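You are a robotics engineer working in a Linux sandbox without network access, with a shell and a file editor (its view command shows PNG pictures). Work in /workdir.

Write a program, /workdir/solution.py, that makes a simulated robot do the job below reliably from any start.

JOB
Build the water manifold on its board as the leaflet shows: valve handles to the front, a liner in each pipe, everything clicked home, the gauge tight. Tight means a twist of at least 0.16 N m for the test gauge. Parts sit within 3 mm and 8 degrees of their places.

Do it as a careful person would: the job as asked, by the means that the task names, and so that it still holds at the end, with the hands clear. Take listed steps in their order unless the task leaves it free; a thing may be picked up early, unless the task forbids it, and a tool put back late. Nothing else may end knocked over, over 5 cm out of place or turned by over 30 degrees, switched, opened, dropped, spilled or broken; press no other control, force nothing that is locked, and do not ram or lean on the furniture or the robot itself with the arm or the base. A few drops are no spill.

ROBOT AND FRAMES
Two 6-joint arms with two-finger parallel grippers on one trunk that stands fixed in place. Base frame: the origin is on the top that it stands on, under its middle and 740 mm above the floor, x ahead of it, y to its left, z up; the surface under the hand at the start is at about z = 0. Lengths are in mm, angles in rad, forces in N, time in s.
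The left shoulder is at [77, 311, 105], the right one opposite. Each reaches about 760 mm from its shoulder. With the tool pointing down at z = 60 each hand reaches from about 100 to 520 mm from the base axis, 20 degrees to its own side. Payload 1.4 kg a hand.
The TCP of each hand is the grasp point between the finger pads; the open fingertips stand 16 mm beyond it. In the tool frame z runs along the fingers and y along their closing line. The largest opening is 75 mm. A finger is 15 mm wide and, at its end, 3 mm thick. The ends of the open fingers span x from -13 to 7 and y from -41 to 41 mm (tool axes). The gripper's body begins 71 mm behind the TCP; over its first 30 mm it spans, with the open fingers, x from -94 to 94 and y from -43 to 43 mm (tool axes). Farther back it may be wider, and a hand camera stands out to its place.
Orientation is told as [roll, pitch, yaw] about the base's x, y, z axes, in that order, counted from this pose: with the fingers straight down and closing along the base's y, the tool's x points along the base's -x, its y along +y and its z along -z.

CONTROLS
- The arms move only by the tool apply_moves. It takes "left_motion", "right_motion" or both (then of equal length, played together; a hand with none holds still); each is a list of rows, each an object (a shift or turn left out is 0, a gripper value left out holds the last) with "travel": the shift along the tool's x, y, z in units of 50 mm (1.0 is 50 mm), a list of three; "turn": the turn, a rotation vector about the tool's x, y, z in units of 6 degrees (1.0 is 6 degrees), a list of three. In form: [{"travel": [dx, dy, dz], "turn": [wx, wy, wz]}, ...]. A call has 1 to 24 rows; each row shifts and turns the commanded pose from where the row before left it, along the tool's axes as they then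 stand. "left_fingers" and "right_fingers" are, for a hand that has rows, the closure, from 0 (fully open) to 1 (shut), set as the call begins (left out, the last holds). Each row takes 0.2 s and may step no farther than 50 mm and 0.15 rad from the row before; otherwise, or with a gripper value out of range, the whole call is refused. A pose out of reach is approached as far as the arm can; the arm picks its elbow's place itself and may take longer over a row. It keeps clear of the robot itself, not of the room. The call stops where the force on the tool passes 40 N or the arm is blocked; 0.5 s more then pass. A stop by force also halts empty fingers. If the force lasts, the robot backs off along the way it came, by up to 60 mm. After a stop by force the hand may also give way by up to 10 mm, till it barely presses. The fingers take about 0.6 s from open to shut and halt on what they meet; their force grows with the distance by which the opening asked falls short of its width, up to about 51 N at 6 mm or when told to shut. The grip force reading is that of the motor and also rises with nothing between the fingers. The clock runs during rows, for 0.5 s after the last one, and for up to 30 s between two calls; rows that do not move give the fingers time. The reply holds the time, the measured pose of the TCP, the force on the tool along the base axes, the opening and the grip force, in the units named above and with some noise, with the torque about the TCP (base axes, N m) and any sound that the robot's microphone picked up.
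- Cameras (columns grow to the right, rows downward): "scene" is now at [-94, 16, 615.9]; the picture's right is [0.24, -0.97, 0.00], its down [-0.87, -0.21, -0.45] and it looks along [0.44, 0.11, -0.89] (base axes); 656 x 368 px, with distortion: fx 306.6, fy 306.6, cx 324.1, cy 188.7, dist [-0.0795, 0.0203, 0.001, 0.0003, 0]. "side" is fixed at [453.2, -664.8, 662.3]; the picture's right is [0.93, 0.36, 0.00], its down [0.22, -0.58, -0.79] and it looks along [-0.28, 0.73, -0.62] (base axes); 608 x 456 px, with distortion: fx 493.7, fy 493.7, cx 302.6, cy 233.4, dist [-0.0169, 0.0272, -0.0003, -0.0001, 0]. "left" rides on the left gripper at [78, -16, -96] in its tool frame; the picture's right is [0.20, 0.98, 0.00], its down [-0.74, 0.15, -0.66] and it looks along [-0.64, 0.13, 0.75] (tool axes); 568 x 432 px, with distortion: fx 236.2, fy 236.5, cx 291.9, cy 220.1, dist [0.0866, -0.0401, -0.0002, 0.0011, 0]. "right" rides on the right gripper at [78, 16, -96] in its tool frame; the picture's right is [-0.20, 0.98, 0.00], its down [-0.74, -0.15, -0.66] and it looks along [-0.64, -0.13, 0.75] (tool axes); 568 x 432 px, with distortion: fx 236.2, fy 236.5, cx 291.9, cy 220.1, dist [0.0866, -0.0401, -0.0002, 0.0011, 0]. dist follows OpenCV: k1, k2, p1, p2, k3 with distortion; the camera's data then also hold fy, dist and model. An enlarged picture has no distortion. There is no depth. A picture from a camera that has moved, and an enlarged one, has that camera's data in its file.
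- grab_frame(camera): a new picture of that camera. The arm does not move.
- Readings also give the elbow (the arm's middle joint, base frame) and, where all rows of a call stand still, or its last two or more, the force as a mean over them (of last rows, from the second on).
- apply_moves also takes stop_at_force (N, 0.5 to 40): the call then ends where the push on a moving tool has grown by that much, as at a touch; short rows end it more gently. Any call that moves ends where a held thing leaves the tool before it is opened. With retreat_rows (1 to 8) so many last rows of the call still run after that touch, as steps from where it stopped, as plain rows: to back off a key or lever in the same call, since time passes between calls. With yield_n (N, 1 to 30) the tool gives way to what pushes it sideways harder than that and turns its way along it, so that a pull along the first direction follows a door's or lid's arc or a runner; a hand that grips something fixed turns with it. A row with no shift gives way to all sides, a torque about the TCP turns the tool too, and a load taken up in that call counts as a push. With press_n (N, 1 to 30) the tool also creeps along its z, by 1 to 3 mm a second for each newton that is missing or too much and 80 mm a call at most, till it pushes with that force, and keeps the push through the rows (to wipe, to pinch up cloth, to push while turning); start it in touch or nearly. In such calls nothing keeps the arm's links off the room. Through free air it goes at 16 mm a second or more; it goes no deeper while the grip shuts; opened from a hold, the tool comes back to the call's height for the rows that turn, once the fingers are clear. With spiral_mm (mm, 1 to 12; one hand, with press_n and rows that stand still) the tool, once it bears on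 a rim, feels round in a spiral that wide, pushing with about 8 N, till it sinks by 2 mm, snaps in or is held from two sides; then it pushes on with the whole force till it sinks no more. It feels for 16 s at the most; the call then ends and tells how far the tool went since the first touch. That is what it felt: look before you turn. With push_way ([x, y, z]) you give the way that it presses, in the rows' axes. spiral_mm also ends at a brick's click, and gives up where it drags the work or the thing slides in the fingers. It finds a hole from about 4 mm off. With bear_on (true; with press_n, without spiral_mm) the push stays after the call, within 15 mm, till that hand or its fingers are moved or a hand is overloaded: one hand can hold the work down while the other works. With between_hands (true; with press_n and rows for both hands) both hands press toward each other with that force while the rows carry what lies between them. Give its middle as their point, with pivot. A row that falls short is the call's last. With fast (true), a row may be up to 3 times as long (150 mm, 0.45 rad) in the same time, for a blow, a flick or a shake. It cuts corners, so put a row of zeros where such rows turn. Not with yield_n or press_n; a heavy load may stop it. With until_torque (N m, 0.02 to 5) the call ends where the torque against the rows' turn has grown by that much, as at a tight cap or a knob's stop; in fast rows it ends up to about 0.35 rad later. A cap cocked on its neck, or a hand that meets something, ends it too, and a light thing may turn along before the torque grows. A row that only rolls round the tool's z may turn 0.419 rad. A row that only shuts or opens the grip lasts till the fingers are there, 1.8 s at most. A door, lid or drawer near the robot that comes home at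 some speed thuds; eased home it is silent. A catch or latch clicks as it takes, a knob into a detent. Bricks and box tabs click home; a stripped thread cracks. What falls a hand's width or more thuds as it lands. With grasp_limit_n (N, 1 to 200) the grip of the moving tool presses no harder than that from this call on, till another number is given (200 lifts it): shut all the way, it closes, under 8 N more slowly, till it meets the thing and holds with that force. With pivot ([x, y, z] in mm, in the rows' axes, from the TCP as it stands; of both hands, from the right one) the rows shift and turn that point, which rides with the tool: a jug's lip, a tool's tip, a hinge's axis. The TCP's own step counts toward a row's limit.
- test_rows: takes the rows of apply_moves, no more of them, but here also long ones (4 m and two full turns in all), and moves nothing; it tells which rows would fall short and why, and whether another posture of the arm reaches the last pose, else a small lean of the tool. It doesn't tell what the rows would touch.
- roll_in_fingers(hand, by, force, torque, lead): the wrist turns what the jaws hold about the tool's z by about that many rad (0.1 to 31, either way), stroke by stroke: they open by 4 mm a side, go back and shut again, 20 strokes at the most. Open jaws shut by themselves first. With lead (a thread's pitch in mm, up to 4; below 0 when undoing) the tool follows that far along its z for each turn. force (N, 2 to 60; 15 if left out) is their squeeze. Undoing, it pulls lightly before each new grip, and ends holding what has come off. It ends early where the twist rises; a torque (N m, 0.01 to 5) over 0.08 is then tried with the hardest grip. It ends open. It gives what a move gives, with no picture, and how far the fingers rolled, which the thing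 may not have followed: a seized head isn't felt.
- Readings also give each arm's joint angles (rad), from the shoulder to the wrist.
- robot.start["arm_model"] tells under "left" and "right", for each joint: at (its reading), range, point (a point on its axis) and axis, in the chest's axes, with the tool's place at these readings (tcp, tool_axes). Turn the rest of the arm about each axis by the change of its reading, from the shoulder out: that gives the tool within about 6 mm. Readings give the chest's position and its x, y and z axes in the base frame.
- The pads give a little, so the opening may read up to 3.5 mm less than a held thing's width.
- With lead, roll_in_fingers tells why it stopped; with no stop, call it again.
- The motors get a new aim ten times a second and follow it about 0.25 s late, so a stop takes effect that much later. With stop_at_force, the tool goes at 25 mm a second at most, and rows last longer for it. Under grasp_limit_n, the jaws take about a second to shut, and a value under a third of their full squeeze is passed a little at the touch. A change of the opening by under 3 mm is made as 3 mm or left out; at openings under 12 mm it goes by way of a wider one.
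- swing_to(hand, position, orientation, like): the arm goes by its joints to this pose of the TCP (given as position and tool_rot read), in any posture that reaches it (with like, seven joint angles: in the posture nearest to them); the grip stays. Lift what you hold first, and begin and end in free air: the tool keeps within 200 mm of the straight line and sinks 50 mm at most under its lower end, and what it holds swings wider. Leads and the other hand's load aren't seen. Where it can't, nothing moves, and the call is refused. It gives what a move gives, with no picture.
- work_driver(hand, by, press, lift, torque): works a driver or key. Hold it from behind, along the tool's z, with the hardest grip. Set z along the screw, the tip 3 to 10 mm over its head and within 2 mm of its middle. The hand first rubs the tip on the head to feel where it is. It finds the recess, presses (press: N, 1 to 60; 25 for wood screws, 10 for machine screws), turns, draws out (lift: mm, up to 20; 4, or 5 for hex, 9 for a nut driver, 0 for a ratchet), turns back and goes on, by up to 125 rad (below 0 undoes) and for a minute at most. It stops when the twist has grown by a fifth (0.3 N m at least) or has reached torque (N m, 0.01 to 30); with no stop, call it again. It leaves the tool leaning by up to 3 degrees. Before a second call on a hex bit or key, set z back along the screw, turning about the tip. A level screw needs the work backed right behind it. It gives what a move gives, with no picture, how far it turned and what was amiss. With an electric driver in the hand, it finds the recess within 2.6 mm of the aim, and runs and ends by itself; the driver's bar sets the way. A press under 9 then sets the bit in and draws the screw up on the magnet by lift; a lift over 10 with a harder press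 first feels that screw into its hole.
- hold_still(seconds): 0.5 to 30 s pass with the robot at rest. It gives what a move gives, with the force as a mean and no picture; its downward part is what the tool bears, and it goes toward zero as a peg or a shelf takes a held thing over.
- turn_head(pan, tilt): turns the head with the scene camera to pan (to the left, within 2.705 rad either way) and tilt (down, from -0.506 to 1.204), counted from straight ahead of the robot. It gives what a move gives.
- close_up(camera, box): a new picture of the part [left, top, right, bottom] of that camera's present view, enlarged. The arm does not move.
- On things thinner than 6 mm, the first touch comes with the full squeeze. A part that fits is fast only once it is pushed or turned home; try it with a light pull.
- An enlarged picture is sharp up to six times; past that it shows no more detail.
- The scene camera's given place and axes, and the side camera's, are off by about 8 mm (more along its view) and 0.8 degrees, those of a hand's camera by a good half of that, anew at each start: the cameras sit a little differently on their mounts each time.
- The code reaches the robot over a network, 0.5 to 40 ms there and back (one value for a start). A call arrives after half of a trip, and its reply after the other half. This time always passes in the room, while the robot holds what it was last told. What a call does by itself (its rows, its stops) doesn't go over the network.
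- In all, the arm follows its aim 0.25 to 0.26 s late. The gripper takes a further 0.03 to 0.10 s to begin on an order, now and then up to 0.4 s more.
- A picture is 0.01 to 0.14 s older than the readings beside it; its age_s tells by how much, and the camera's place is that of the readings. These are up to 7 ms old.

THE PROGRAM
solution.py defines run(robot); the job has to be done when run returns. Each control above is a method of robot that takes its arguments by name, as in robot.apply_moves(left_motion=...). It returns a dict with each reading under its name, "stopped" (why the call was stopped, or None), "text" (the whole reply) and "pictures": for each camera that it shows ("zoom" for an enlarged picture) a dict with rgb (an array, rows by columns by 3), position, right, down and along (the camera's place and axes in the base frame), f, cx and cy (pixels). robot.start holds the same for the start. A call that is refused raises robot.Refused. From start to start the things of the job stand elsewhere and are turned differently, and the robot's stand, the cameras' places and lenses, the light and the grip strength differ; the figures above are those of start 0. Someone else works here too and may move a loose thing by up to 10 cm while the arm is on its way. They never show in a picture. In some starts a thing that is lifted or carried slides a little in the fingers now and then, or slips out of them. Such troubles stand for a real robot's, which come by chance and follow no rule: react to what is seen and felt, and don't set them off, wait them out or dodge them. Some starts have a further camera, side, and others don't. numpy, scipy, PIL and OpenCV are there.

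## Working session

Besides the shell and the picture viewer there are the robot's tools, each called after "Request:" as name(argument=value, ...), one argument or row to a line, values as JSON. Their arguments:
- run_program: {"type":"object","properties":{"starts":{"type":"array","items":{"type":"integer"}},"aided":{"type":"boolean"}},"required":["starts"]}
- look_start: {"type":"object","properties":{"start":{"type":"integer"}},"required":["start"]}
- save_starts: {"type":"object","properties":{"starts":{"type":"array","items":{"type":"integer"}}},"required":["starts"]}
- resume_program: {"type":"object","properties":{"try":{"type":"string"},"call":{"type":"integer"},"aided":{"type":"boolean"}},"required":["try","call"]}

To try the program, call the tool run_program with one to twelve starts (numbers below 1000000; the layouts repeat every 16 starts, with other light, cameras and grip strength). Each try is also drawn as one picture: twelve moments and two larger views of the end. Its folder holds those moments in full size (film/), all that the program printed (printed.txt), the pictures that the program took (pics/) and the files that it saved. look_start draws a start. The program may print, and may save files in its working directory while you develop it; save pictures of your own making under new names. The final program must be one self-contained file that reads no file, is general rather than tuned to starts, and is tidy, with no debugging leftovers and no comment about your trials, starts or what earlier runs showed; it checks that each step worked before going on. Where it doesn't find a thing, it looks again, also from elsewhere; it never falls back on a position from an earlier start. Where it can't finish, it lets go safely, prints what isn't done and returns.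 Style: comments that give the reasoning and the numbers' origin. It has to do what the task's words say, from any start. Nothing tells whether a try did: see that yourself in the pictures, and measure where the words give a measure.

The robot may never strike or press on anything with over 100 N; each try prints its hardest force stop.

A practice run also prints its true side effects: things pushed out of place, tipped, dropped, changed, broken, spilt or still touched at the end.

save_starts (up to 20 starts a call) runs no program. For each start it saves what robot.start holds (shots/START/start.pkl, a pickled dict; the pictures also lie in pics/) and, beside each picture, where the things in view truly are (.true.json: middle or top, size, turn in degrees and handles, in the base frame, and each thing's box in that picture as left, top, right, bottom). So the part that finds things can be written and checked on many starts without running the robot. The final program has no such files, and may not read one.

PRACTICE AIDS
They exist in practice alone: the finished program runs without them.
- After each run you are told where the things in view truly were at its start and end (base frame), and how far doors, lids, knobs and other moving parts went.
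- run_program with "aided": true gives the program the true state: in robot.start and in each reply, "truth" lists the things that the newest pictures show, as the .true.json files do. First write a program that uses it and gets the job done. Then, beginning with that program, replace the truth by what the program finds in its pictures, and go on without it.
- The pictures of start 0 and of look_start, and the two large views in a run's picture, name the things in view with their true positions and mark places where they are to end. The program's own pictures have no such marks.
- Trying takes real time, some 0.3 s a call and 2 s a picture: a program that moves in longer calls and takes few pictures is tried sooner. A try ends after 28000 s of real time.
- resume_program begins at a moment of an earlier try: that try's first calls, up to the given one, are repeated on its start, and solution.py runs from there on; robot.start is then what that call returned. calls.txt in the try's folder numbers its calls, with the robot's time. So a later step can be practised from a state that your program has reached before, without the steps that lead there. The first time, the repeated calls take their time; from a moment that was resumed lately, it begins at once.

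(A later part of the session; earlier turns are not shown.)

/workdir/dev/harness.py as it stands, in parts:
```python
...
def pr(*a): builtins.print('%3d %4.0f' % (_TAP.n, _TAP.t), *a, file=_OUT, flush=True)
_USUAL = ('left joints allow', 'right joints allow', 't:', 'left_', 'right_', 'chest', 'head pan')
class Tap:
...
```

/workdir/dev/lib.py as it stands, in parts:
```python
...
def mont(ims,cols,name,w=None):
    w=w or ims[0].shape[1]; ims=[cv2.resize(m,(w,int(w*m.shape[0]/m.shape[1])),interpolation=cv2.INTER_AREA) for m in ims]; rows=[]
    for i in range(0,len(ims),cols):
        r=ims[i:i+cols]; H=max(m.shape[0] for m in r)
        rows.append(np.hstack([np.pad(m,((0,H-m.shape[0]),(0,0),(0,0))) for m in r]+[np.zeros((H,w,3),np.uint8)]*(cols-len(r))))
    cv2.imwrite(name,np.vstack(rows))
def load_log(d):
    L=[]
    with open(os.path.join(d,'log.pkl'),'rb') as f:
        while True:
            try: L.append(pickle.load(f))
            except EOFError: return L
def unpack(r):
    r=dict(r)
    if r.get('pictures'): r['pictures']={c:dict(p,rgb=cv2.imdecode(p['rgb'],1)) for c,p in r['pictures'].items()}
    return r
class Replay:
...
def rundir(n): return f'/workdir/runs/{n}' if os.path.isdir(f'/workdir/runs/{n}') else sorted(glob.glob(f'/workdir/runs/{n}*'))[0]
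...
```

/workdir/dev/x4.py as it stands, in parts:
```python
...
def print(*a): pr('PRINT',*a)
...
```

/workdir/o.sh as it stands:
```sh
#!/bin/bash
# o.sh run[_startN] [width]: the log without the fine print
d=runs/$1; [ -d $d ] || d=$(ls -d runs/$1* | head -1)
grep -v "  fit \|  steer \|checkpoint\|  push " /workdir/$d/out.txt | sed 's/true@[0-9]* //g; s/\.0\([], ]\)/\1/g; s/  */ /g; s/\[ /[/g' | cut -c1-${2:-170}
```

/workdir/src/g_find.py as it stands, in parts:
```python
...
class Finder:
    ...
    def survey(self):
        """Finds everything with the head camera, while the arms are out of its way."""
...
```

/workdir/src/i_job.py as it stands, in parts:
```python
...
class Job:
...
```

Request:
run_program(
  starts=[3,4,5,6],
  aided=true,
)

```text
start 3: the program ran to its end; ended at 440 s after 291 calls; force stops 0; side effects: none; picture: runs/032_start3/film.png
truly, at the start (base frame, mm): brass manifold bar middle [385.0, 190.0, 26.0], turned -99.0 degrees; pipe liner middle [285.0, -127.0, 18.0], turned -90.0 degrees; pipe liner middle [285.0, -169.0, 18.0], turned -90.0 degrees; pipe liner middle [285.0, -211.0, 18.0], turned -90.0 degrees; pipe liner middle [285.0, -253.0, 18.0], turned -90.0 degrees; saddle clamp middle [406.0, 471.0, 9.0], turned -104.0 degrees; saddle clamp middle [425.0, 405.0, 9.0], turned -65.0 degrees; test gauge middle [390.0, 565.0, 31.0], turned -90.0 degrees; red ball valve middle [175.0, 423.0, 33.0], turned -70.0 degrees; blue ball valve middle [241.0, 544.0, 33.0], turned -58.0 degrees; white ball valve middle [267.0, 380.0, 33.0], turned -74.0 degrees; orange ball valve middle [286.0, 439.0, 33.0], turned -98.0 degrees; red pipe length middle [360.0, -169.0, 48.0], turned -90.0 degrees;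 blue pipe length middle [360.0, -253.0, 48.0], turned -90.0 degrees; white pipe length middle [360.0, -127.0, 48.0], turned -90.0 degrees; orange pipe length middle [360.0, -211.0, 48.0], turned -90.0 degrees
truly, at the end (base frame, mm): brass manifold bar middle [381.0, 190.0, 26.0], turned -98.0 degrees; pipe liner middle [269.0, -63.0, 7.0], turned 100.0 degrees; pipe liner middle [94.0, 41.0, 7.0], turned 17.0 degrees; pipe liner middle [220.0, -75.0, 7.0], turned -131.0 degrees; pipe liner middle [408.0, -214.0, 7.0], turned -6.0 degrees; saddle clamp middle [403.0, 470.0, 9.0], turned -106.0 degrees; saddle clamp middle [449.0, 404.0, 9.0], turned -55.0 degrees; test gauge middle [393.0, 568.0, 32.0], turned -87.0 degrees; red ball valve middle [175.0, 423.0, 33.0], turned -70.0 degrees; blue ball valve middle [165.0, 517.0, 12.0], turned -72.0 degrees; white ball valve middle [267.0, 380.0, 33.0], turned -74.0 degrees; orange ball valve middle [322.0, 148.0, 33.0], turned -92.0 degrees; red pipe length middle [621.0, -319.0, 8.0], turned -35.0 degrees; blue pipe length middle [474.0, -221.0, 8.0], turned -76.0 degrees; white pipe length middle [359.0, -75.0, 24.0], turned -24.0 degrees; orange pipe length middle [313.0, -215.0, 28.0], turned -77.0 degrees

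start 4: the program ran to its end; ended at 396 s after 267 calls; force stops 0; side effects: none; picture: runs/032_start4/film.png
truly, at the start (base frame, mm): brass manifold bar middle [403.0, 156.0, 26.0], turned -87.0 degrees; pipe liner middle [285.0, -127.0, 18.0], turned -90.0 degrees; pipe liner middle [285.0, -169.0, 18.0], turned -90.0 degrees; pipe liner middle [285.0, -211.0, 18.0], turned -90.0 degrees; pipe liner middle [285.0, -253.0, 18.0], turned -90.0 degrees; saddle clamp middle [261.0, 538.0, 9.0], turned -82.0 degrees; saddle clamp middle [313.0, 466.0, 9.0], turned -77.0 degrees; test gauge middle [390.0, 565.0, 31.0], turned -90.0 degrees; red ball valve middle [231.0, 417.0, 33.0], turned -111.0 degrees; blue ball valve middle [129.0, 567.0, 33.0], turned -81.0 degrees; white ball valve middle [293.0, 371.0, 33.0], turned -112.0 degrees; orange ball valve middle [134.0, 489.0, 33.0], turned -110.0 degrees; red pipe length middle [360.0, -169.0, 48.0], turned -90.0 degrees; blue pipe length middle [360.0, -253.0, 48.0], turned -90.0 degrees; white pipe length middle [360.0, -127.0, 48.0], turned -90.0 degrees; orange pipe length middle [360.0, -211.0, 48.0], turned -90.0 degrees
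truly, at the end (base frame, mm): brass manifold bar middle [350.0, 146.0, 20.0], turned -88.0 degrees; pipe liner middle [306.0, -33.0, 25.0], turned -16.0 degrees; pipe liner middle [224.0, -229.0, 7.0], turned 106.0 degrees; pipe liner middle [281.0, -165.0, 20.0], turned 59.0 degrees; pipe liner middle [284.0, -339.0, 7.0], turned -83.0 degrees; saddle clamp middle [260.0, 543.0, 9.0], turned -72.0 degrees; saddle clamp middle [323.0, 121.0, 12.0], turned -2.0 degrees; test gauge middle [360.0, 422.0, 25.0], turned -65.0 degrees; red ball valve middle [231.0, 417.0, 33.0], turned -111.0 degrees; blue ball valve middle [143.0, 532.0, 12.0], turned 35.0 degrees; white ball valve middle [292.0, 371.0, 33.0], turned -117.0 degrees; orange ball valve middle [151.0, 499.0, 31.0], turned -137.0 degrees; red pipe length middle [345.0, -36.0, 8.0], turned -179.0 degrees; blue pipe length middle [393.0, -83.0, 8.0], turned 81.0 degrees; white pipe length middle [360.0, -127.0, 48.0], turned -76.0 degrees; orange pipe length middle [360.0, -211.0, 48.0], turned -90.0 degrees

start 5: the program ran to its end; ended at 381 s after 267 calls; force stops 0; side effects: pm valve orange is still touched; picture: runs/032_start5/film.png
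truly, at the start (base frame, mm): brass manifold bar middle [384.0, 190.0, 26.0], turned -98.0 degrees; pipe liner middle [285.0, -127.0, 18.0], turned -90.0 degrees; pipe liner middle [285.0, -169.0, 18.0], turned -90.0 degrees; pipe liner middle [285.0, -211.0, 18.0], turned -90.0 degrees; pipe liner middle [285.0, -253.0, 18.0], turned -90.0 degrees; saddle clamp middle [282.0, 461.0, 9.0], turned -63.0 degrees; saddle clamp middle [415.0, 403.0, 9.0], turned -103.0 degrees; test gauge middle [390.0, 565.0, 31.0], turned -90.0 degrees; red ball valve middle [306.0, 546.0, 33.0], turned -82.0 degrees; blue ball valve middle [225.0, 592.0, 33.0], turned -60.0 degrees; white ball valve middle [229.0, 362.0, 33.0], turned -90.0 degrees; orange ball valve middle [147.0, 418.0, 33.0], turned -56.0 degrees; red pipe length middle [360.0, -169.0, 48.0], turned -90.0 degrees; blue pipe length middle [360.0, -253.0, 48.0], turned -90.0 degrees; white pipe length middle [360.0, -127.0, 48.0], turned -90.0 degrees; orange pipe length middle [360.0, -211.0, 48.0], turned -90.0 degrees
truly, at the end (base frame, mm): brass manifold bar middle [381.0, 189.0, 26.0], turned -98.0 degrees; pipe liner middle [271.0, 33.0, 28.0], turned 61.0 degrees; pipe liner middle [288.0, -166.0, 19.0], turned -75.0 degrees; pipe liner middle [202.0, -261.0, 7.0], turned 130.0 degrees; pipe liner middle [210.0, -212.0, 7.0], turned -157.0 degrees; saddle clamp middle [275.0, 457.0, 9.0], turned -50.0 degrees; saddle clamp middle [413.0, 402.0, 9.0], turned -98.0 degrees; test gauge middle [305.0, 585.0, 23.0], turned -94.0 degrees; red ball valve middle [274.0, 502.0, 12.0], turned -47.0 degrees; blue ball valve middle [325.0, 486.0, 20.0], turned 127.0 degrees; white ball valve middle [183.0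, 388.0, 19.0], turned -141.0 degrees; orange ball valve middle [111.0, 340.0, 33.0], turned -13.0 degrees; red pipe length middle [215.0, -68.0, 8.0], turned 97.0 degrees; blue pipe length middle [291.0, -179.0, 22.0], turned 113.0 degrees; white pipe length middle [360.0, -127.0, 48.0], turned -89.0 degrees; orange pipe length middle [460.0, -192.0, 8.0], turned -84.0 degrees

start 6: the program did not end by itself; ended at 19 s after 13 calls; force stops 0; side effects: none; picture: runs/032_start6/film.png
truly, at the start (base frame, mm): brass manifold bar middle [362.0, 85.0, 26.0], turned -101.0 degrees; pipe liner middle [285.0, -127.0, 18.0], turned -90.0 degrees; pipe liner middle [285.0, -169.0, 18.0], turned -90.0 degrees; pipe liner middle [285.0, -211.0, 18.0], turned -90.0 degrees; pipe liner middle [285.0, -253.0, 18.0], turned -90.0 degrees; saddle clamp middle [384.0, 486.0, 9.0], turned -100.0 degrees; saddle clamp middle [252.0, 378.0, 9.0], turned -114.0 degrees; test gauge middle [390.0, 565.0, 31.0], turned -90.0 degrees; red ball valve middle [181.0, 402.0, 33.0], turned -92.0 degrees; blue ball valve middle [257.0, 526.0, 33.0], turned -121.0 degrees; white ball valve middle [387.0, 354.0, 33.0], turned -69.0 degrees; orange ball valve middle [174.0, 501.0, 33.0], turned -93.0 degrees; red pipe length middle [360.0, -169.0, 48.0], turned -90.0 degrees; blue pipe length middle [360.0, -253.0, 48.0], turned -90.0 degrees; white pipe length middle [360.0, -127.0, 48.0], turned -90.0 degrees; orange pipe length middle [360.0, -211.0, 48.0], turned -90.0 degrees
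truly, at the end (base frame, mm): brass manifold bar middle [362.0, 85.0, 26.0], turned -101.0 degrees; pipe liner middle [285.0, -127.0, 18.0], turned -90.0 degrees; pipe liner middle [285.0, -169.0, 18.0], turned -90.0 degrees; pipe liner middle [285.0, -211.0, 18.0], turned -90.0 degrees; pipe liner middle [285.0, -253.0, 18.0], turned -90.0 degrees; saddle clamp middle [384.0, 486.0, 9.0], turned -100.0 degrees; saddle clamp middle [252.0, 378.0, 9.0], turned -114.0 degrees; test gauge middle [390.0, 565.0, 31.0], turned -90.0 degrees; red ball valve middle [181.0, 402.0, 33.0], turned -92.0 degrees; blue ball valve middle [257.0, 526.0, 33.0], turned -121.0 degrees; white ball valve middle [387.0, 354.0, 33.0], turned -69.0 degrees; orange ball valve middle [174.0, 501.0, 33.0], turned -93.0 degrees; red pipe length middle [360.0, -169.0, 48.0], turned -90.0 degrees; blue pipe length middle [360.0, -253.0, 48.0], turned -90.0 degrees; white pipe length middle [360.0, -127.0, 48.0], turned -90.0 degrees; orange pipe length middle [360.0, -211.0, 48.0], turned -90.0 degrees
```

```bash
cd /workdir; tail -5 runs/032_start6/printed.txt | cut -c1-200; ls runs/032_start6 | head -30 | tr '\n' ' '; for s in 3 4 5; do echo == $s; ./o.sh 032_start$s 200 | grep -v "plan \|^ *[0-9]* [0-9]* at \|{'name\| over " | sed 's/^ *[0-9]* [0-9]* //; s/DROPPED //; s/width //; s/\.\([] ]\)/\1/g' | awk '/^truth/{printf " %s", $0; next}{printf "\n%s", $0}' | sed 's/truth@[0-9]*//' | cut -c1-230; done
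```

```text
calls.txt film film.png fit_000.jpg fit_002.jpg fit_005.jpg fit_007.jpg fit_008.jpg fit_009.jpg fit_011.jpg fit_013.jpg log.pkl out.txt pics printed.txt solution.py == 3

first clamp top 23.4 from [410 465 0] hand [409 466 100]  [([403, 470, 9], -106, 0, [0, 18]), ([425, 405, 9], -65, 0, [0, 18])]
gauge low 49 from [395 559 8] hand [395 559 119]  [([393, 568, 32], -87, 13, [2, 63])]
>> apply_moves heard: thud
second clamp carry 23.2 from [429 399 -0] hand [465 351 166]  [([403, 470, 9], -106, 0, [0, 18]), ([449, 404, 9], -55, 0, [0, 18])]
red valve k (most recent call last):
 File "solution.py", line 2247, in run
 above=job.approach(name,'board',shift(0,y,Z[k])); hand=job.hand; grip=GRIPS[k]
 File "solution.py", line 1869, in approach
 raise Trouble(f'the {name} is not to be found')
<run_path>.Trouble: the red valve is not to be found

blue valve top 25.3 from [251 543 -0] hand [251 542 138]  [([165, 517, 12], -72, 90, [-5, 29])]
unknown white valve
>> apply_moves heard: thud
orange valve carry 25.3 from [297 434 -0] hand [283 60 166]  [([322, 148, 33], -92, 0, [0, 66])]
red cap low 23.8 from [165 -216 -0] hand [165 -215 104]
>> apply_moves heard: thud
blue cap carry 23.9 from [161 -87 -0] hand [256 129 240]
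>> apply_moves heard: thud
white cap carry 23.6 from [162 -261 0] hand [255 82 244]
orange cap top 23.8 from [220 -156 -0] hand [218 -154 105]
red liner k (most recent call last):
 File "solution.py", line 2247, in run
 above=job.approach(name,'board',shift(0,y,Z[k])); hand=job.hand; grip=GRIPS[k]
 File "solution.py", line 1879, in approach
 raise Trouble(f'the {name} cannot be made out')
<run_path>.Trouble: the red liner cannot be made out

>> apply_moves heard: thud
blue liner carry 13.5 from [285 -173 8] hand [284 85 245]  [([269, -63, 7], 100, 84, [-5, 18]), ([94, 41, 7], 17, 84, [-3, 17])]
white liner top 13.7 from [285 -215 8] hand [282 -211 107]  [([269, -63, 7], 100, 84, [-5, 18]), ([94, 41, 7], 17, 84, [-3, 17]), ([282, -208, 19], -131, 51, [6, 32])]
>> apply_moves heard: thud
orange liner carry 13.7 from [285 -257 8] hand [293 -155 190]  [([269, -63, 7], 100, 84, [-5, 18]), ([94, 41, 7], 17, 84, [-3, 17]), ([282, -208, 19], -131, 51, [6, 32]), ([408, -214, 7], -6, 84, [-3, 16])]
red pipe low 14.4 from [361 -174 6] hand [361 -173 169]  [([612, -313, 8], -35, 90, [-3, 19])]
>> apply_moves heard: thud
blue pipe carry 14.8 from [362 -256 6] hand [387 -171 210]  [([474, -221, 8], -76, 90, [-3, 19])]
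>> apply_moves heard: thud
white pipe carry 14.8 from [363 -130 6] hand [331 -21 200]  [([359, -75, 24], -24, 66, [-4, 51])]
orange pipe low 14.4 from [363 -215 5] hand [361 -215 171]  [([313, -215, 28], -77, 98, [12, 43])]
bar top 25.8 from [388 188 0] hand [389 184 101]  [([381, 190, 26], -98, 0, [0, 51])]
red pipe length the right arm does not reach there
== 4

first clamp low 23.2 from [257 541 0] hand [257 541 97]  [([260, 543, 9], -72, 0, [0, 18]), ([313, 466, 9], -77, 0, [0, 18])]
>> apply_moves heard: thud
gauge carry 49 from [386 569 8] hand [357 361 142]  [([360, 422, 25], -65, 90, [-10, 60])]
>> apply_moves heard: thud
second clamp carry 23.2 from [308 470 0] hand [327 54 125]  [([260, 543, 9], -72, 0, [0, 18]), ([359, 124, 9], 52, 180, [0, 18])]
red valve k (most recent call last):
 File "solution.py", line 2247, in run
 above=job.approach(name,'board',shift(0,y,Z[k])); hand=job.hand; grip=GRIPS[k]
 File "solution.py", line 1869, in approach
 raise Trouble(f'the {name} is not to be found')
<run_path>.Trouble: the red valve is not to be found

blue valve top 25.5 from [131 573 -0] hand [131 572 135]  [([143, 532, 12], 35, 90, [-5, 28])]
white valve low 25.5 from [295 372 0] hand [292 373 136]  [([292, 371, 33], -117, 0, [0, 66])]
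orange valve most recent call last):
 File "solution.py", line 2247, in run
 above=job.approach(name,'board',shift(0,y,Z[k])); hand=job.hand; grip=GRIPS[k]
 File "solution.py", line 1869, in approach
 raise Trouble(f'the {name} is not to be found')
<run_path>.Trouble: the orange valve is not to be found

red cap ack (most recent call last):
 File "solution.py", line 2247, in run
 above=job.approach(name,'board',shift(0,y,Z[k])); hand=job.hand; grip=GRIPS[k]
 File "solution.py", line 1869, in approach
 raise Trouble(f'the {name} is not to be found')
<run_path>.Trouble: the red cap is not to be found

blue cap top 23.9 from [143 -145 0] hand [144 -143 103]
>> apply_moves heard: thud
white cap carry 23.9 from [224 -185 0] hand [259 -94 179]
orange cap low 23.6 from [114 3 -0] hand [114 6 103]
>> apply_moves heard: thud
red liner carry 13.7 from [279 -123 8] hand [253 196 251]  [([306, -33, 25], -16, 84, [14, 35])]
blue liner top 13.7 from [279 -165 8] hand [277 -162 109]  [([306, -33, 25], -16, 84, [14, 35]), ([224, -229, 7], 106, 84, [-2, 16])]
white liner low 13.7 from [279 -207 8] hand [277 -203 107]  [([306, -33, 25], -16, 84, [14, 35]), ([224, -229, 7], 106, 84, [-2, 16]), ([281, -165, 20], 59, 106, [8, 31])]
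orange liner low 13.7 from [279 -249 8] hand [277 -243 112]  [([306, -33, 25], -16, 84, [14, 35]), ([224, -229, 7], 106, 84, [-2, 16]), ([281, -165, 20], 59, 106, [8, 31]), ([284, -339, 7], -83, 84, [-2, 15])]
>> apply_moves heard: thud
red pipe carry 14.8 from [355 -166 6] hand [338 11 319]  [([361, -67, 42], -80, 0, [0, 84])]
>> apply_moves heard: thud
blue pipe carry 14.4 from [355 -250 6] hand [403 -45 262]  [([392, -86, 8], 81, 90, [-2, 18])]
white pipe low 14.4 from [355 -123 6] hand [354 -124 169]  [([360, -127, 48], -76, 0, [6, 90])]
orange pipe low 14.4 from [355 -207 6] hand [354 -209 170]  [([360, -211, 48], -90, 0, [6, 90])]
bar top 25.8 from [399 160 -0] hand [400 156 105]  [([350, 146, 20], -88, 73, [0, 40])]
test gauge the right arm has no free way
blue pipe length the right arm has no free way
== 5

first clamp top 23.2 from [428 394 0] hand [428 394 99]  [([282, 461, 9], -63, 0, [0, 18]), ([413, 402, 9], -98, 0, [0, 18])]
gauge top 48.6 from [404 556 8] hand [405 556 113]  [([305, 585, 23], -94, 180, [0, 45])]
second clamp low 23.2 from [295 452 -0] hand [296 453 97]  [([275, 465, 9], -56, 0, [0, 18]), ([413, 402, 9], -98, 0, [0, 18])]
red valve top 25.3 from [327 537 -0] hand [324 535 133]  [([274, 502, 12], -47, 90, [-5, 29])]
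>> apply_moves heard: thud
blue valve carry 25.1 from [243 586 -0] hand [343 291 162]  [([325, 486, 20], 127, 91, [0, 39])]
white valve top 25.3 from [249 354 -0] hand [248 354 136]  [([183, 390, 19], -144, 90, [0, 38])]
>> apply_moves the left upper arm leant on something, up to 9 N
>> apply_moves the left upper arm leant on something, up to 9 N
orange valve low 25.3 from [167 417 -0] hand [166 416 135]  [([115, 333, 34], -13, 174, [-1, 69])]
>> apply_moves the left upper arm leant on something, up to 46 N | hardest press of base, trunk or arm so far: 45 N | stops so far: 1 | stopped in row 3 (left hand): the arm was blocked (upper
red cap e.hand, above), GRIPS[kind_of(name)].+ SPARE)
 ~~~~~~~~~~^^^^^^^^^^^^^^^^^^^^^^^^^^^^^^^^^^^^^^^^^^^^^^^^^^^^^^^^^^^^^^^^^^^^^^^^^^
 File "solution.py", line 1228, in travel
 raise Trouble(f'the {hand} arm was stopped on its way')
<run_path>.Trouble: the left arm was stopped on its way

>> swing_to the left upper arm leant on something, up to 30 N | hardest press of base, trunk or arm so far: 45 N | stops so far: 1
>> apply_moves the left upper arm leant on something, up to 45 N | hardest press of base, trunk or arm so far: 45 N | stops so far: 2 | stopped in row 3 (left hand): the arm was blocked (upper
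blue cap e.hand, above), GRIPS[kind_of(name)].+ SPARE)
 ~~~~~~~~~~^^^^^^^^^^^^^^^^^^^^^^^^^^^^^^^^^^^^^^^^^^^^^^^^^^^^^^^^^^^^^^^^^^^^^^^^^^
 File "solution.py", line 1228, in travel
 raise Trouble(f'the {hand} arm was stopped on its way')
<run_path>.Trouble: the left arm was stopped on its way

>> swing_to the left upper arm leant on something, up to 28 N | hardest press of base, trunk or arm so far: 45 N | stops so far: 2
>> apply_moves the left upper arm leant on something, up to 46 N | hardest press of base, trunk or arm so far: 45 N | stops so far: 3 | stopped in row 3 (left hand): the arm was blocked (upper
white cap e.hand, above), GRIPS[kind_of(name)].+ SPARE)
 ~~~~~~~~~~^^^^^^^^^^^^^^^^^^^^^^^^^^^^^^^^^^^^^^^^^^^^^^^^^^^^^^^^^^^^^^^^^^^^^^^^^^
 File "solution.py", line 1228, in travel
 raise Trouble(f'the {hand} arm was stopped on its way')
<run_path>.Trouble: the left arm was stopped on its way

>> swing_to the left upper arm leant on something, up to 23 N | hardest press of base, trunk or arm so far: 45 N | stops so far: 3
>> apply_moves the left upper arm leant on something, up to 37 N | hardest press of base, trunk or arm so far: 45 N | stops so far: 3
>> apply_moves hardest press of base, trunk or arm so far: 45 N | stops so far: 3
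>> apply_moves hardest press of base, trunk or arm so far: 45 N | stops so far: 3
>> apply_moves hardest press of base, trunk or arm so far: 45 N | stops so far: 3
>> apply_moves hardest press of base, trunk or arm so far: 45 N | stops so far: 3
>> apply_moves hardest press of base, trunk or arm so far: 45 N | stops so far: 3
>> apply_moves hardest press of base, trunk or arm so far: 45 N | stops so far: 3
>> apply_moves hardest press of base, trunk or arm so far: 45 N | stops so far: 3
>> apply_moves hardest press of base, trunk or arm so far: 45 N | stops so far: 3
orange cap top 24 from [176 -50 -0] hand [176 -49 103]
>> apply_moves hardest press of base, trunk or arm so far: 45 N | stops so far: 3
>> apply_moves hardest press of base, trunk or arm so far: 45 N | stops so far: 3
>> apply_moves hardest press of base, trunk or arm so far: 45 N | stops so far: 3
>> apply_moves hardest press of base, trunk or arm so far: 45 N | stops so far: 3
>> apply_moves hardest press of base, trunk or arm so far: 45 N | stops so far: 3
>> apply_moves hardest press of base, trunk or arm so far: 45 N | stops so far: 3
>> apply_moves hardest press of base, trunk or arm so far: 45 N | stops so far: 3
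>> apply_moves hardest press of base, trunk or arm so far: 45 N | stops so far: 3
>> apply_moves hardest press of base, trunk or arm so far: 45 N | stops so far: 3
>> apply_moves heard: thud | hardest press of base, trunk or arm so far: 45 N | stops so far: 3
>> apply_moves hardest press of base, trunk or arm so far: 45 N | stops so far: 3
red liner carry 13.3 from [297 -134 8] hand [269 189 249]  [([271, 33, 28], 61, 180, [18, 38])]
>> apply_moves hardest press of base, trunk or arm so far: 45 N | stops so far: 3
>> apply_moves hardest press of base, trunk or arm so far: 45 N | stops so far: 3
>> apply_moves hardest press of base, trunk or arm so far: 45 N | stops so far: 3
>> apply_moves hardest press of base, trunk or arm so far: 45 N | stops so far: 3
>> apply_moves hardest press of base, trunk or arm so far: 45 N | stops so far: 3
>> apply_moves hardest press of base, trunk or arm so far: 45 N | stops so far: 3
>> apply_moves hardest press of base, trunk or arm so far: 45 N | stops so far: 3
>> apply_moves hardest press of base, trunk or arm so far: 45 N | stops so far: 3
>> apply_moves hardest press of base, trunk or arm so far: 45 N | stops so far: 3
blue liner top 13.3 from [296 -175 8] hand [295 -171 111]  [([271, 33, 28], 61, 180, [18, 38]), ([287, -169, 18], -96, 66, [6, 31])]
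>> apply_moves hardest press of base, trunk or arm so far: 45 N | stops so far: 3
>> apply_moves hardest press of base, trunk or arm so far: 45 N | stops so far: 3
>> apply_moves hardest press of base, trunk or arm so far: 45 N | stops so far: 3
>> apply_moves hardest press of base, trunk or arm so far: 45 N | stops so far: 3
>> apply_moves hardest press of base, trunk or arm so far: 45 N | stops so far: 3
>> apply_moves hardest press of base, trunk or arm so far: 45 N | stops so far: 3
>> apply_moves hardest press of base, trunk or arm so far: 45 N | stops so far: 3
>> apply_moves hardest press of base, trunk or arm so far: 45 N | stops so far: 3
>> apply_moves hardest press of base, trunk or arm so far: 45 N | stops so far: 3
>> apply_moves hardest press of base, trunk or arm so far: 45 N | stops so far: 3
white liner low 13.8 from [296 -217 8] hand [294 -212 112]  [([271, 33, 28], 61, 180, [18, 38]), ([287, -169, 18], -96, 66, [6, 31]), ([202, -261, 7], 130, 84, [-5, 18])]
>> apply_moves hardest press of base, trunk or arm so far: 45 N | stops so far: 3
>> apply_moves hardest press of base, trunk or arm so far: 45 N | stops so far: 3
>> apply_moves hardest press of base, trunk or arm so far: 45 N | stops so far: 3
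>> apply_moves hardest press of base, trunk or arm so far: 45 N | stops so far: 3
>> apply_moves hardest press of base, trunk or arm so far: 45 N | stops so far: 3
>> apply_moves hardest press of base, trunk or arm so far: 45 N | stops so far: 3
>> apply_moves hardest press of base, trunk or arm so far: 45 N | stops so far: 3
>> apply_moves hardest press of base, trunk or arm so far: 45 N | stops so far: 3
>> apply_moves hardest press of base, trunk or arm so far: 45 N | stops so far: 3
>> apply_moves hardest press of base, trunk or arm so far: 45 N | stops so far: 3
orange liner top 13.3 from [296 -259 8] hand [294 -255 111]  [([271, 33, 28], 61, 180, [18, 38]), ([287, -169, 18], -96, 66, [6, 31]), ([202, -261, 7], 130, 84, [-5, 18]), ([210, -212, 7], -157, 84, [-4, 17])]
>> apply_moves hardest press of base, trunk or arm so far: 45 N | stops so far: 3
>> apply_moves hardest press of base, trunk or arm so far: 45 N | stops so far: 3
>> apply_moves hardest press of base, trunk or arm so far: 45 N | stops so far: 3
>> apply_moves hardest press of base, trunk or arm so far: 45 N | stops so far: 3
>> apply_moves hardest press of base, trunk or arm so far: 45 N | stops so far: 3
>> apply_moves hardest press of base, trunk or arm so far: 45 N | stops so far: 3
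>> apply_moves hardest press of base, trunk or arm so far: 45 N | stops so far: 3
>> apply_moves hardest press of base, trunk or arm so far: 45 N | stops so far: 3
>> apply_moves hardest press of base, trunk or arm so far: 45 N | stops so far: 3
red pipe top 14.6 from [371 -176 6] hand [371 -174 172]  [([215, -68, 8], 97, 90, [-3, 19])]
>> apply_moves hardest press of base, trunk or arm so far: 45 N | stops so far: 3
>> apply_moves hardest press of base, trunk or arm so far: 45 N | stops so far: 3
>> apply_moves hardest press of base, trunk or arm so far: 45 N | stops so far: 3
>> apply_moves hardest press of base, trunk or arm so far: 45 N | stops so far: 3
>> apply_moves hardest press of base, trunk or arm so far: 45 N | stops so far: 3
>> apply_moves hardest press of base, trunk or arm so far: 45 N | stops so far: 3
>> apply_moves hardest press of base, trunk or arm so far: 45 N | stops so far: 3
>> apply_moves hardest press of base, trunk or arm so far: 45 N | stops so far: 3
>> apply_moves hardest press of base, trunk or arm so far: 45 N | stops so far: 3
>> apply_moves hardest press of base, trunk or arm so far: 45 N | stops so far: 3
>> apply_moves hardest press of base, trunk or arm so far: 45 N | stops so far: 3
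>> apply_moves hardest press of base, trunk or arm so far: 45 N | stops so far: 3
>> apply_moves hardest press of base, trunk or arm so far: 45 N | stops so far: 3
blue pipe top 14.7 from [372 -259 6] hand [371 -258 171]  [([291, -179, 22], 113, 90, [12, 31])]
>> apply_moves hardest press of base, trunk or arm so far: 45 N | stops so far: 3
>> apply_moves hardest press of base, trunk or arm so far: 45 N | stops so far: 3
>> apply_moves hardest press of base, trunk or arm so far: 45 N | stops so far: 3
>> apply_moves hardest press of base, trunk or arm so far: 45 N | stops so far: 3
>> apply_moves hardest press of base, trunk or arm so far: 45 N | stops so far: 3
>> apply_moves hardest press of base, trunk or arm so far: 45 N | stops so far: 3
>> apply_moves hardest press of base, trunk or arm so far: 45 N | stops so far: 3
>> apply_moves hardest press of base, trunk or arm so far: 45 N | stops so far: 3
>> apply_moves hardest press of base, trunk or arm so far: 45 N | stops so far: 3
white pipe top 14.7 from [371 -133 6] hand [372 -133 169]  [([360, -127, 48], -89, 0, [6, 90])]
>> apply_moves hardest press of base, trunk or arm so far: 45 N | stops so far: 3
>> apply_moves hardest press of base, trunk or arm so far: 45 N | stops so far: 3
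>> apply_moves hardest press of base, trunk or arm so far: 45 N | stops so far: 3
>> apply_moves hardest press of base, trunk or arm so far: 45 N | stops so far: 3
>> apply_moves hardest press of base, trunk or arm so far: 45 N | stops so far: 3
>> apply_moves hardest press of base, trunk or arm so far: 45 N | stops so far: 3
>> apply_moves hardest press of base, trunk or arm so far: 45 N | stops so far: 3
>> apply_moves heard: thud | hardest press of base, trunk or arm so far: 45 N | stops so far: 3
>> apply_moves hardest press of base, trunk or arm so far: 45 N | stops so far: 3
orange pipe top 14.4 from [372 -218 6] hand [370 -218 171]  [([460, -192, 8], -84, 90, [-1, 17])]
>> apply_moves hardest press of base, trunk or arm so far: 45 N | stops so far: 3
>> apply_moves hardest press of base, trunk or arm so far: 45 N | stops so far: 3
>> apply_moves hardest press of base, trunk or arm so far: 45 N | stops so far: 3
>> apply_moves hardest press of base, trunk or arm so far: 45 N | stops so far: 3
>> apply_moves hardest press of base, trunk or arm so far: 45 N | stops so far: 3
>> apply_moves hardest press of base, trunk or arm so far: 45 N | stops so far: 3
>> apply_moves hardest press of base, trunk or arm so far: 45 N | stops so far: 3
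>> apply_moves hardest press of base, trunk or arm so far: 45 N | stops so far: 3
>> apply_moves hardest press of base, trunk or arm so far: 45 N | stops so far: 3
>> apply_moves hardest press of base, trunk or arm so far: 45 N | stops so far: 3
>> apply_moves hardest press of base, trunk or arm so far: 45 N | stops so far: 3
>> apply_moves hardest press of base, trunk or arm so far: 45 N | stops so far: 3
bar top 25.8 from [397 184 0] hand [398 179 108]  [([381, 189, 26], -98, 0, [0, 51])]
>> apply_moves hardest press of base, trunk or arm so far: 45 N | stops so far: 3
>> apply_moves hardest press of base, trunk or arm so far: 45 N | stops so far: 3
>> turn_head hardest press of base, trunk or arm so far: 45 N | stops so far: 3
>> apply_moves hardest press of base, trunk or arm so far: 45 N | stops so far: 3
>> apply_moves hardest press of base, trunk or arm so far: 45 N | stops so far: 3
>> apply_moves hardest press of base, trunk or arm so far: 45 N | stops so far: 3
>> apply_moves hardest press of base, trunk or arm so far: 45 N | stops so far: 3
>> apply_moves hardest press of base, trunk or arm so far: 45 N | stops so far: 3
>> apply_moves hardest press of base, trunk or arm so far: 45 N | stops so far: 3
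>> apply_moves hardest press of base, trunk or arm so far: 45 N | stops so far: 3
>> apply_moves hardest press of base, trunk or arm so far: 45 N | stops so far: 3
>> apply_moves hardest press of base, trunk or arm so far: 45 N | stops so far: 3
>> apply_moves hardest press of base, trunk or arm so far: 45 N | stops so far: 3
>> apply_moves hardest press of base, trunk or arm so far: 45 N | stops so far: 3
>> apply_moves hardest press of base, trunk or arm so far: 45 N | stops so far: 3
>> apply_moves hardest press of base, trunk or arm so far: 45 N | stops so far: 3
>> apply_moves hardest press of base, trunk or arm so far: 45 N | stops so far: 3
>> apply_moves hardest press of base, trunk or arm so far: 45 N | stops so far: 3
>> apply_moves left hand out of reach, approached as far as the arm can: row 2 (row 2: the arm would meet the robot's body; short by 8 mm and 0 rad) | hardest press of base, trunk or arm so fa
>> swing_to hardest press of base, trunk or arm so far: 45 N | stops so far: 3
>> apply_moves the left upper arm leant on something, up to 45 N | hardest press of base, trunk or arm so far: 45 N | stops so far: 4 | stopped in row 3 (left hand): the arm was blocked (upper
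red pipe length the left arm was stopped on its way
>> swing_to the left upper arm leant on something, up to 35 N | hardest press of base, trunk or arm so far: 45 N | stops so far: 4
>> apply_moves the left upper arm leant on something, up to 47 N | hardest press of base, trunk or arm so far: 47 N | stops so far: 5 | stopped in row 3 (left hand): the arm was blocked (upper
orange pipe length the left arm was stopped on its way
```

```bash
cd /workdir && sed -i "s/^_USUAL = (/_USUAL = ('hardest press', /" dev/harness.py && export OMP_NUM_THREADS=1; cat runs/032_start6/out.txt | cut -c1-200; cat runs/032_start6/calls.txt | tail -3; wc -c runs/032_start6/printed.txt; free -m; dmesg 2>/dev/null | tail -3; cat > /tmp/t.py <<'EOF'
exec(open('/workdir/dev/lib.py').read())
import resource
r=Replay(rundir('032_start6')); job=Job(r); F=job.finder
_s=F.search
def s(name,*a):
    t=time.time(); o=_s(name,*a); print(name,o,'%.1fs'%(time.time()-t),resource.getrusage(0).ru_maxrss//1024,'MB',flush=True); return o
F.search=s
F.survey()
EOF
timeout 300 python3 /tmp/t.py
```

```text
  0    0    fit left strain 1.7 left finger -1 94/90/50; left finger 1 94/94/50
  2    9    fit right strain 1.8 right finger -1 94/96/50; right finger 1 94/96/50
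11 18.9 s close_up
12 19.0 s close_up
13 19.1 s close_up
0 runs/032_start6/printed.txt
               total        used        free      shared  buff/cache   available
Mem:            3984         330        3640          13         234        3654
Swap:              0           0           0
board True 0.4s 241 MB
leaflet True 0.5s 335 MB
bar True 0.9s 481 MB
pipe rack True 1.9s 688 MB
liner rack True 0.5s 699 MB
gauge True 0.7s 778 MB
first clamp True 4.5s 1029 MB
second clamp True 4.3s 1067 MB
red valve True 0.5s 1067 MB
blue valve True 0.5s 1067 MB
white valve True 1.2s 1067 MB
orange valve True 0.9s 1067 MB
red cap True 0.3s 1067 MB
blue cap True 0.3s 1067 MB
white cap True 1.0s 1067 MB
orange cap True 0.4s 1067 MB
```

```bash
cd /workdir && for s in 3 4; do grep -n "red valve\|white valve\|red cap\|red liner" runs/032_start$s/out.txt | grep -v "fit left strain.*;.*;.*;\|fit right strain.*;.*;.*;.*;.*;" | cut -c1-170 | head -14; echo; done; grep -A8 "plan red liner" runs/032_start3/out.txt | head -12 | cut -c1-250
```

```text
28: 48   87 plan red valve left 0.31 pitch 0 board true@48 [175.0, 423.0, 33.0] yaw -70.0 tilt 0 z [0.0, 66.0] est [179.4 418.5  33. ]
30: 50   90    fit left strain 0.8 red valve 100/80/43
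31: 50   90    fit left strain 0.9 red valve 100/82/43
32: 50   90    fit left strain 0.9 white valve 69/41/45
33: 50   90    fit left strain 0.8 white valve 61/36/47
34: 50   90    fit left strain 0.9 white valve 100/74/28
35: 50   90    fit left strain 0.1 white valve 85/37/58
36: 50   90    fit left strain 0.8 white valve 65/25/76
37: 50   90    fit left strain 0.5 white valve 68/31/74
38: 50   90 red valve k (most recent call last):
43:<run_path>.Trouble: the red valve is not to be found
54: 61  103 unknown white valve
65: 73  118 plan red cap left 1.75 pitch 25 board 
67: 75  121    fit left strain 0.6 red cap 100/84/85

19: 39   77    fit left strain 0.9 bar 17/75/89; second clamp 100/81/97; white valve 100/89/72
27: 49   91 plan red valve left 0.42 pitch 0 board true@49 [231.0, 417.0, 33.0] yaw -111.0 tilt 0 z [0.0, 66.0] est [227.1 420.5  33. ]
29: 51   94    fit left strain 0.5 red valve 100/73/37
30: 51   94    fit left strain 0.5 red valve 100/75/39
31: 51   94 red valve k (most recent call last):
36:<run_path>.Trouble: the red valve is not to be found
39: 53   98    fit left strain 1.7 blue valve 100/78/72; white valve 56/46/26; orange valve 100/80/78
41: 53   98    fit left strain 2.8 white valve 57/52/27
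48: 62  108 plan white valve left 0.41 pitch 0 board true@62 [293.0, 371.0, 33.0] yaw -112.0 tilt 0 z [0.0, 66.0] est [288.9 374.3  33. ]
49: 64  110    fit left strain 2.0 board 44/82/40; bar 77/83/46; white valve 100/82/78
50: 64  110    fit left strain 0.4 white valve 100/70/59
51: 64  110    fit left strain 0.4 white valve 100/83/78
52: 64  110    fit left strain 1.9 white valve 100/58/40
53: 64  110 plan white valve left 0.41 pitch 0 board true@64 [293.0, 371.0, 33.0] yaw -112.0 tilt 0 z [0.0, 66.0] est [289.1 374.3  33. ]

119  174 plan red liner left 1.04 pitch 20 board true@119 [285.0, -169.0, 18.0] yaw -90.0 tilt 0 z [8.0, 28.0] est [ 285.4 -130.4   17.8]
121  176    fit left strain 2.4 pipe rack 69/88/89; liner rack 99/91/96; red pipe 11/70/31; red liner 74/17/32; blue pipe 81/81/41; white pipe 80/63/85; orange pipe 81/79/67
121  176    fit left strain 2.0 pipe rack 69/87/90; liner rack 99/92/96; blue pipe 81/80/41; white pipe 80/61/85; orange pipe 81/79/67
121  176    fit left strain 1.0 red liner 74/16/32
121  176    fit left strain 1.0 liner rack 99/91/96; red liner 74/16/32
121  176    fit left strain 0.3 liner rack 99/91/96
121  176    fit left strain 1.0 red liner 74/17/32
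121  176 plan red liner left 1.05 pitch 20 board true@121 [285.0, -169.0, 18.0] yaw -90.0 tilt 0 z [8.0, 28.0] est [ 285.5 -130.4   17.8]
123  178    fit left strain 2.0 pipe rack 68/87/94; liner rack 100/91/91; red pipe 10/76/47; red liner 74/14/27; blue pipe 81/85/40; white pipe 77/67/86; orange pipe 81/78/71
123  178    fit left strain 1.5 pipe rack 68/87/94; liner rack 100/91/91; blue pipe 81/85/40; white pipe 77/67/86; orange pipe 81/77/71
123  178    fit left strain 0.8 red liner 74/15/27
123  178    fit left strain 2.2 liner rack 100/91/91; red liner 76/19/40
```

```bash
cd /workdir && python3 - <<'EOF'
import cv2,numpy as np,glob
ims=[]
for r,n in (('032_start3',50),('032_start4',51),('032_start3',121),('032_start4',64)):
    f=glob.glob(f'runs/{r}/pics/{n:03d}_*.png') or glob.glob(f'runs/{r}/pics/{n+1:03d}_*.png'); print(f)
    m=cv2.imread(f[0]); ims.append(cv2.resize(m[0:330,60:520],None,fx=1.6,fy=1.6,interpolation=cv2.INTER_CUBIC))
cv2.imwrite('view/m.png',np.vstack([np.hstack(ims[:2]),np.hstack(ims[2:])]))
EOF
```

```text
[]Traceback (most recent call last):
  File "<stdin>", line 5, in <module>
IndexError: list index out of range
```

```bash
cd /workdir && cat >> dev/lib.py <<'EOF'
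_LOGS={}
def pic(run,n):
    if run not in _LOGS: _LOGS[run]=load_log(rundir(run))
    p=unpack(_LOGS[run][n][2])['pictures']; return (p.get('zoom') or list(p.values())[0])
def bgr(p): return np.ascontiguousarray(p['rgb'][:,:,::-1])
EOF
cat > /tmp/t.py <<'EOF'
exec(open('/workdir/dev/lib.py').read())
ims=[cv2.resize(bgr(pic(r,n))[0:330,60:520],None,fx=1.5,fy=1.5,interpolation=cv2.INTER_CUBIC) for r,n in (('032_start3',50),('032_start4',51),('032_start3',121),('032_start4',64))]
mont(ims,2,'/workdir/view/m.png')
EOF
python3 /tmp/t.py
```

```text
(no output)
```

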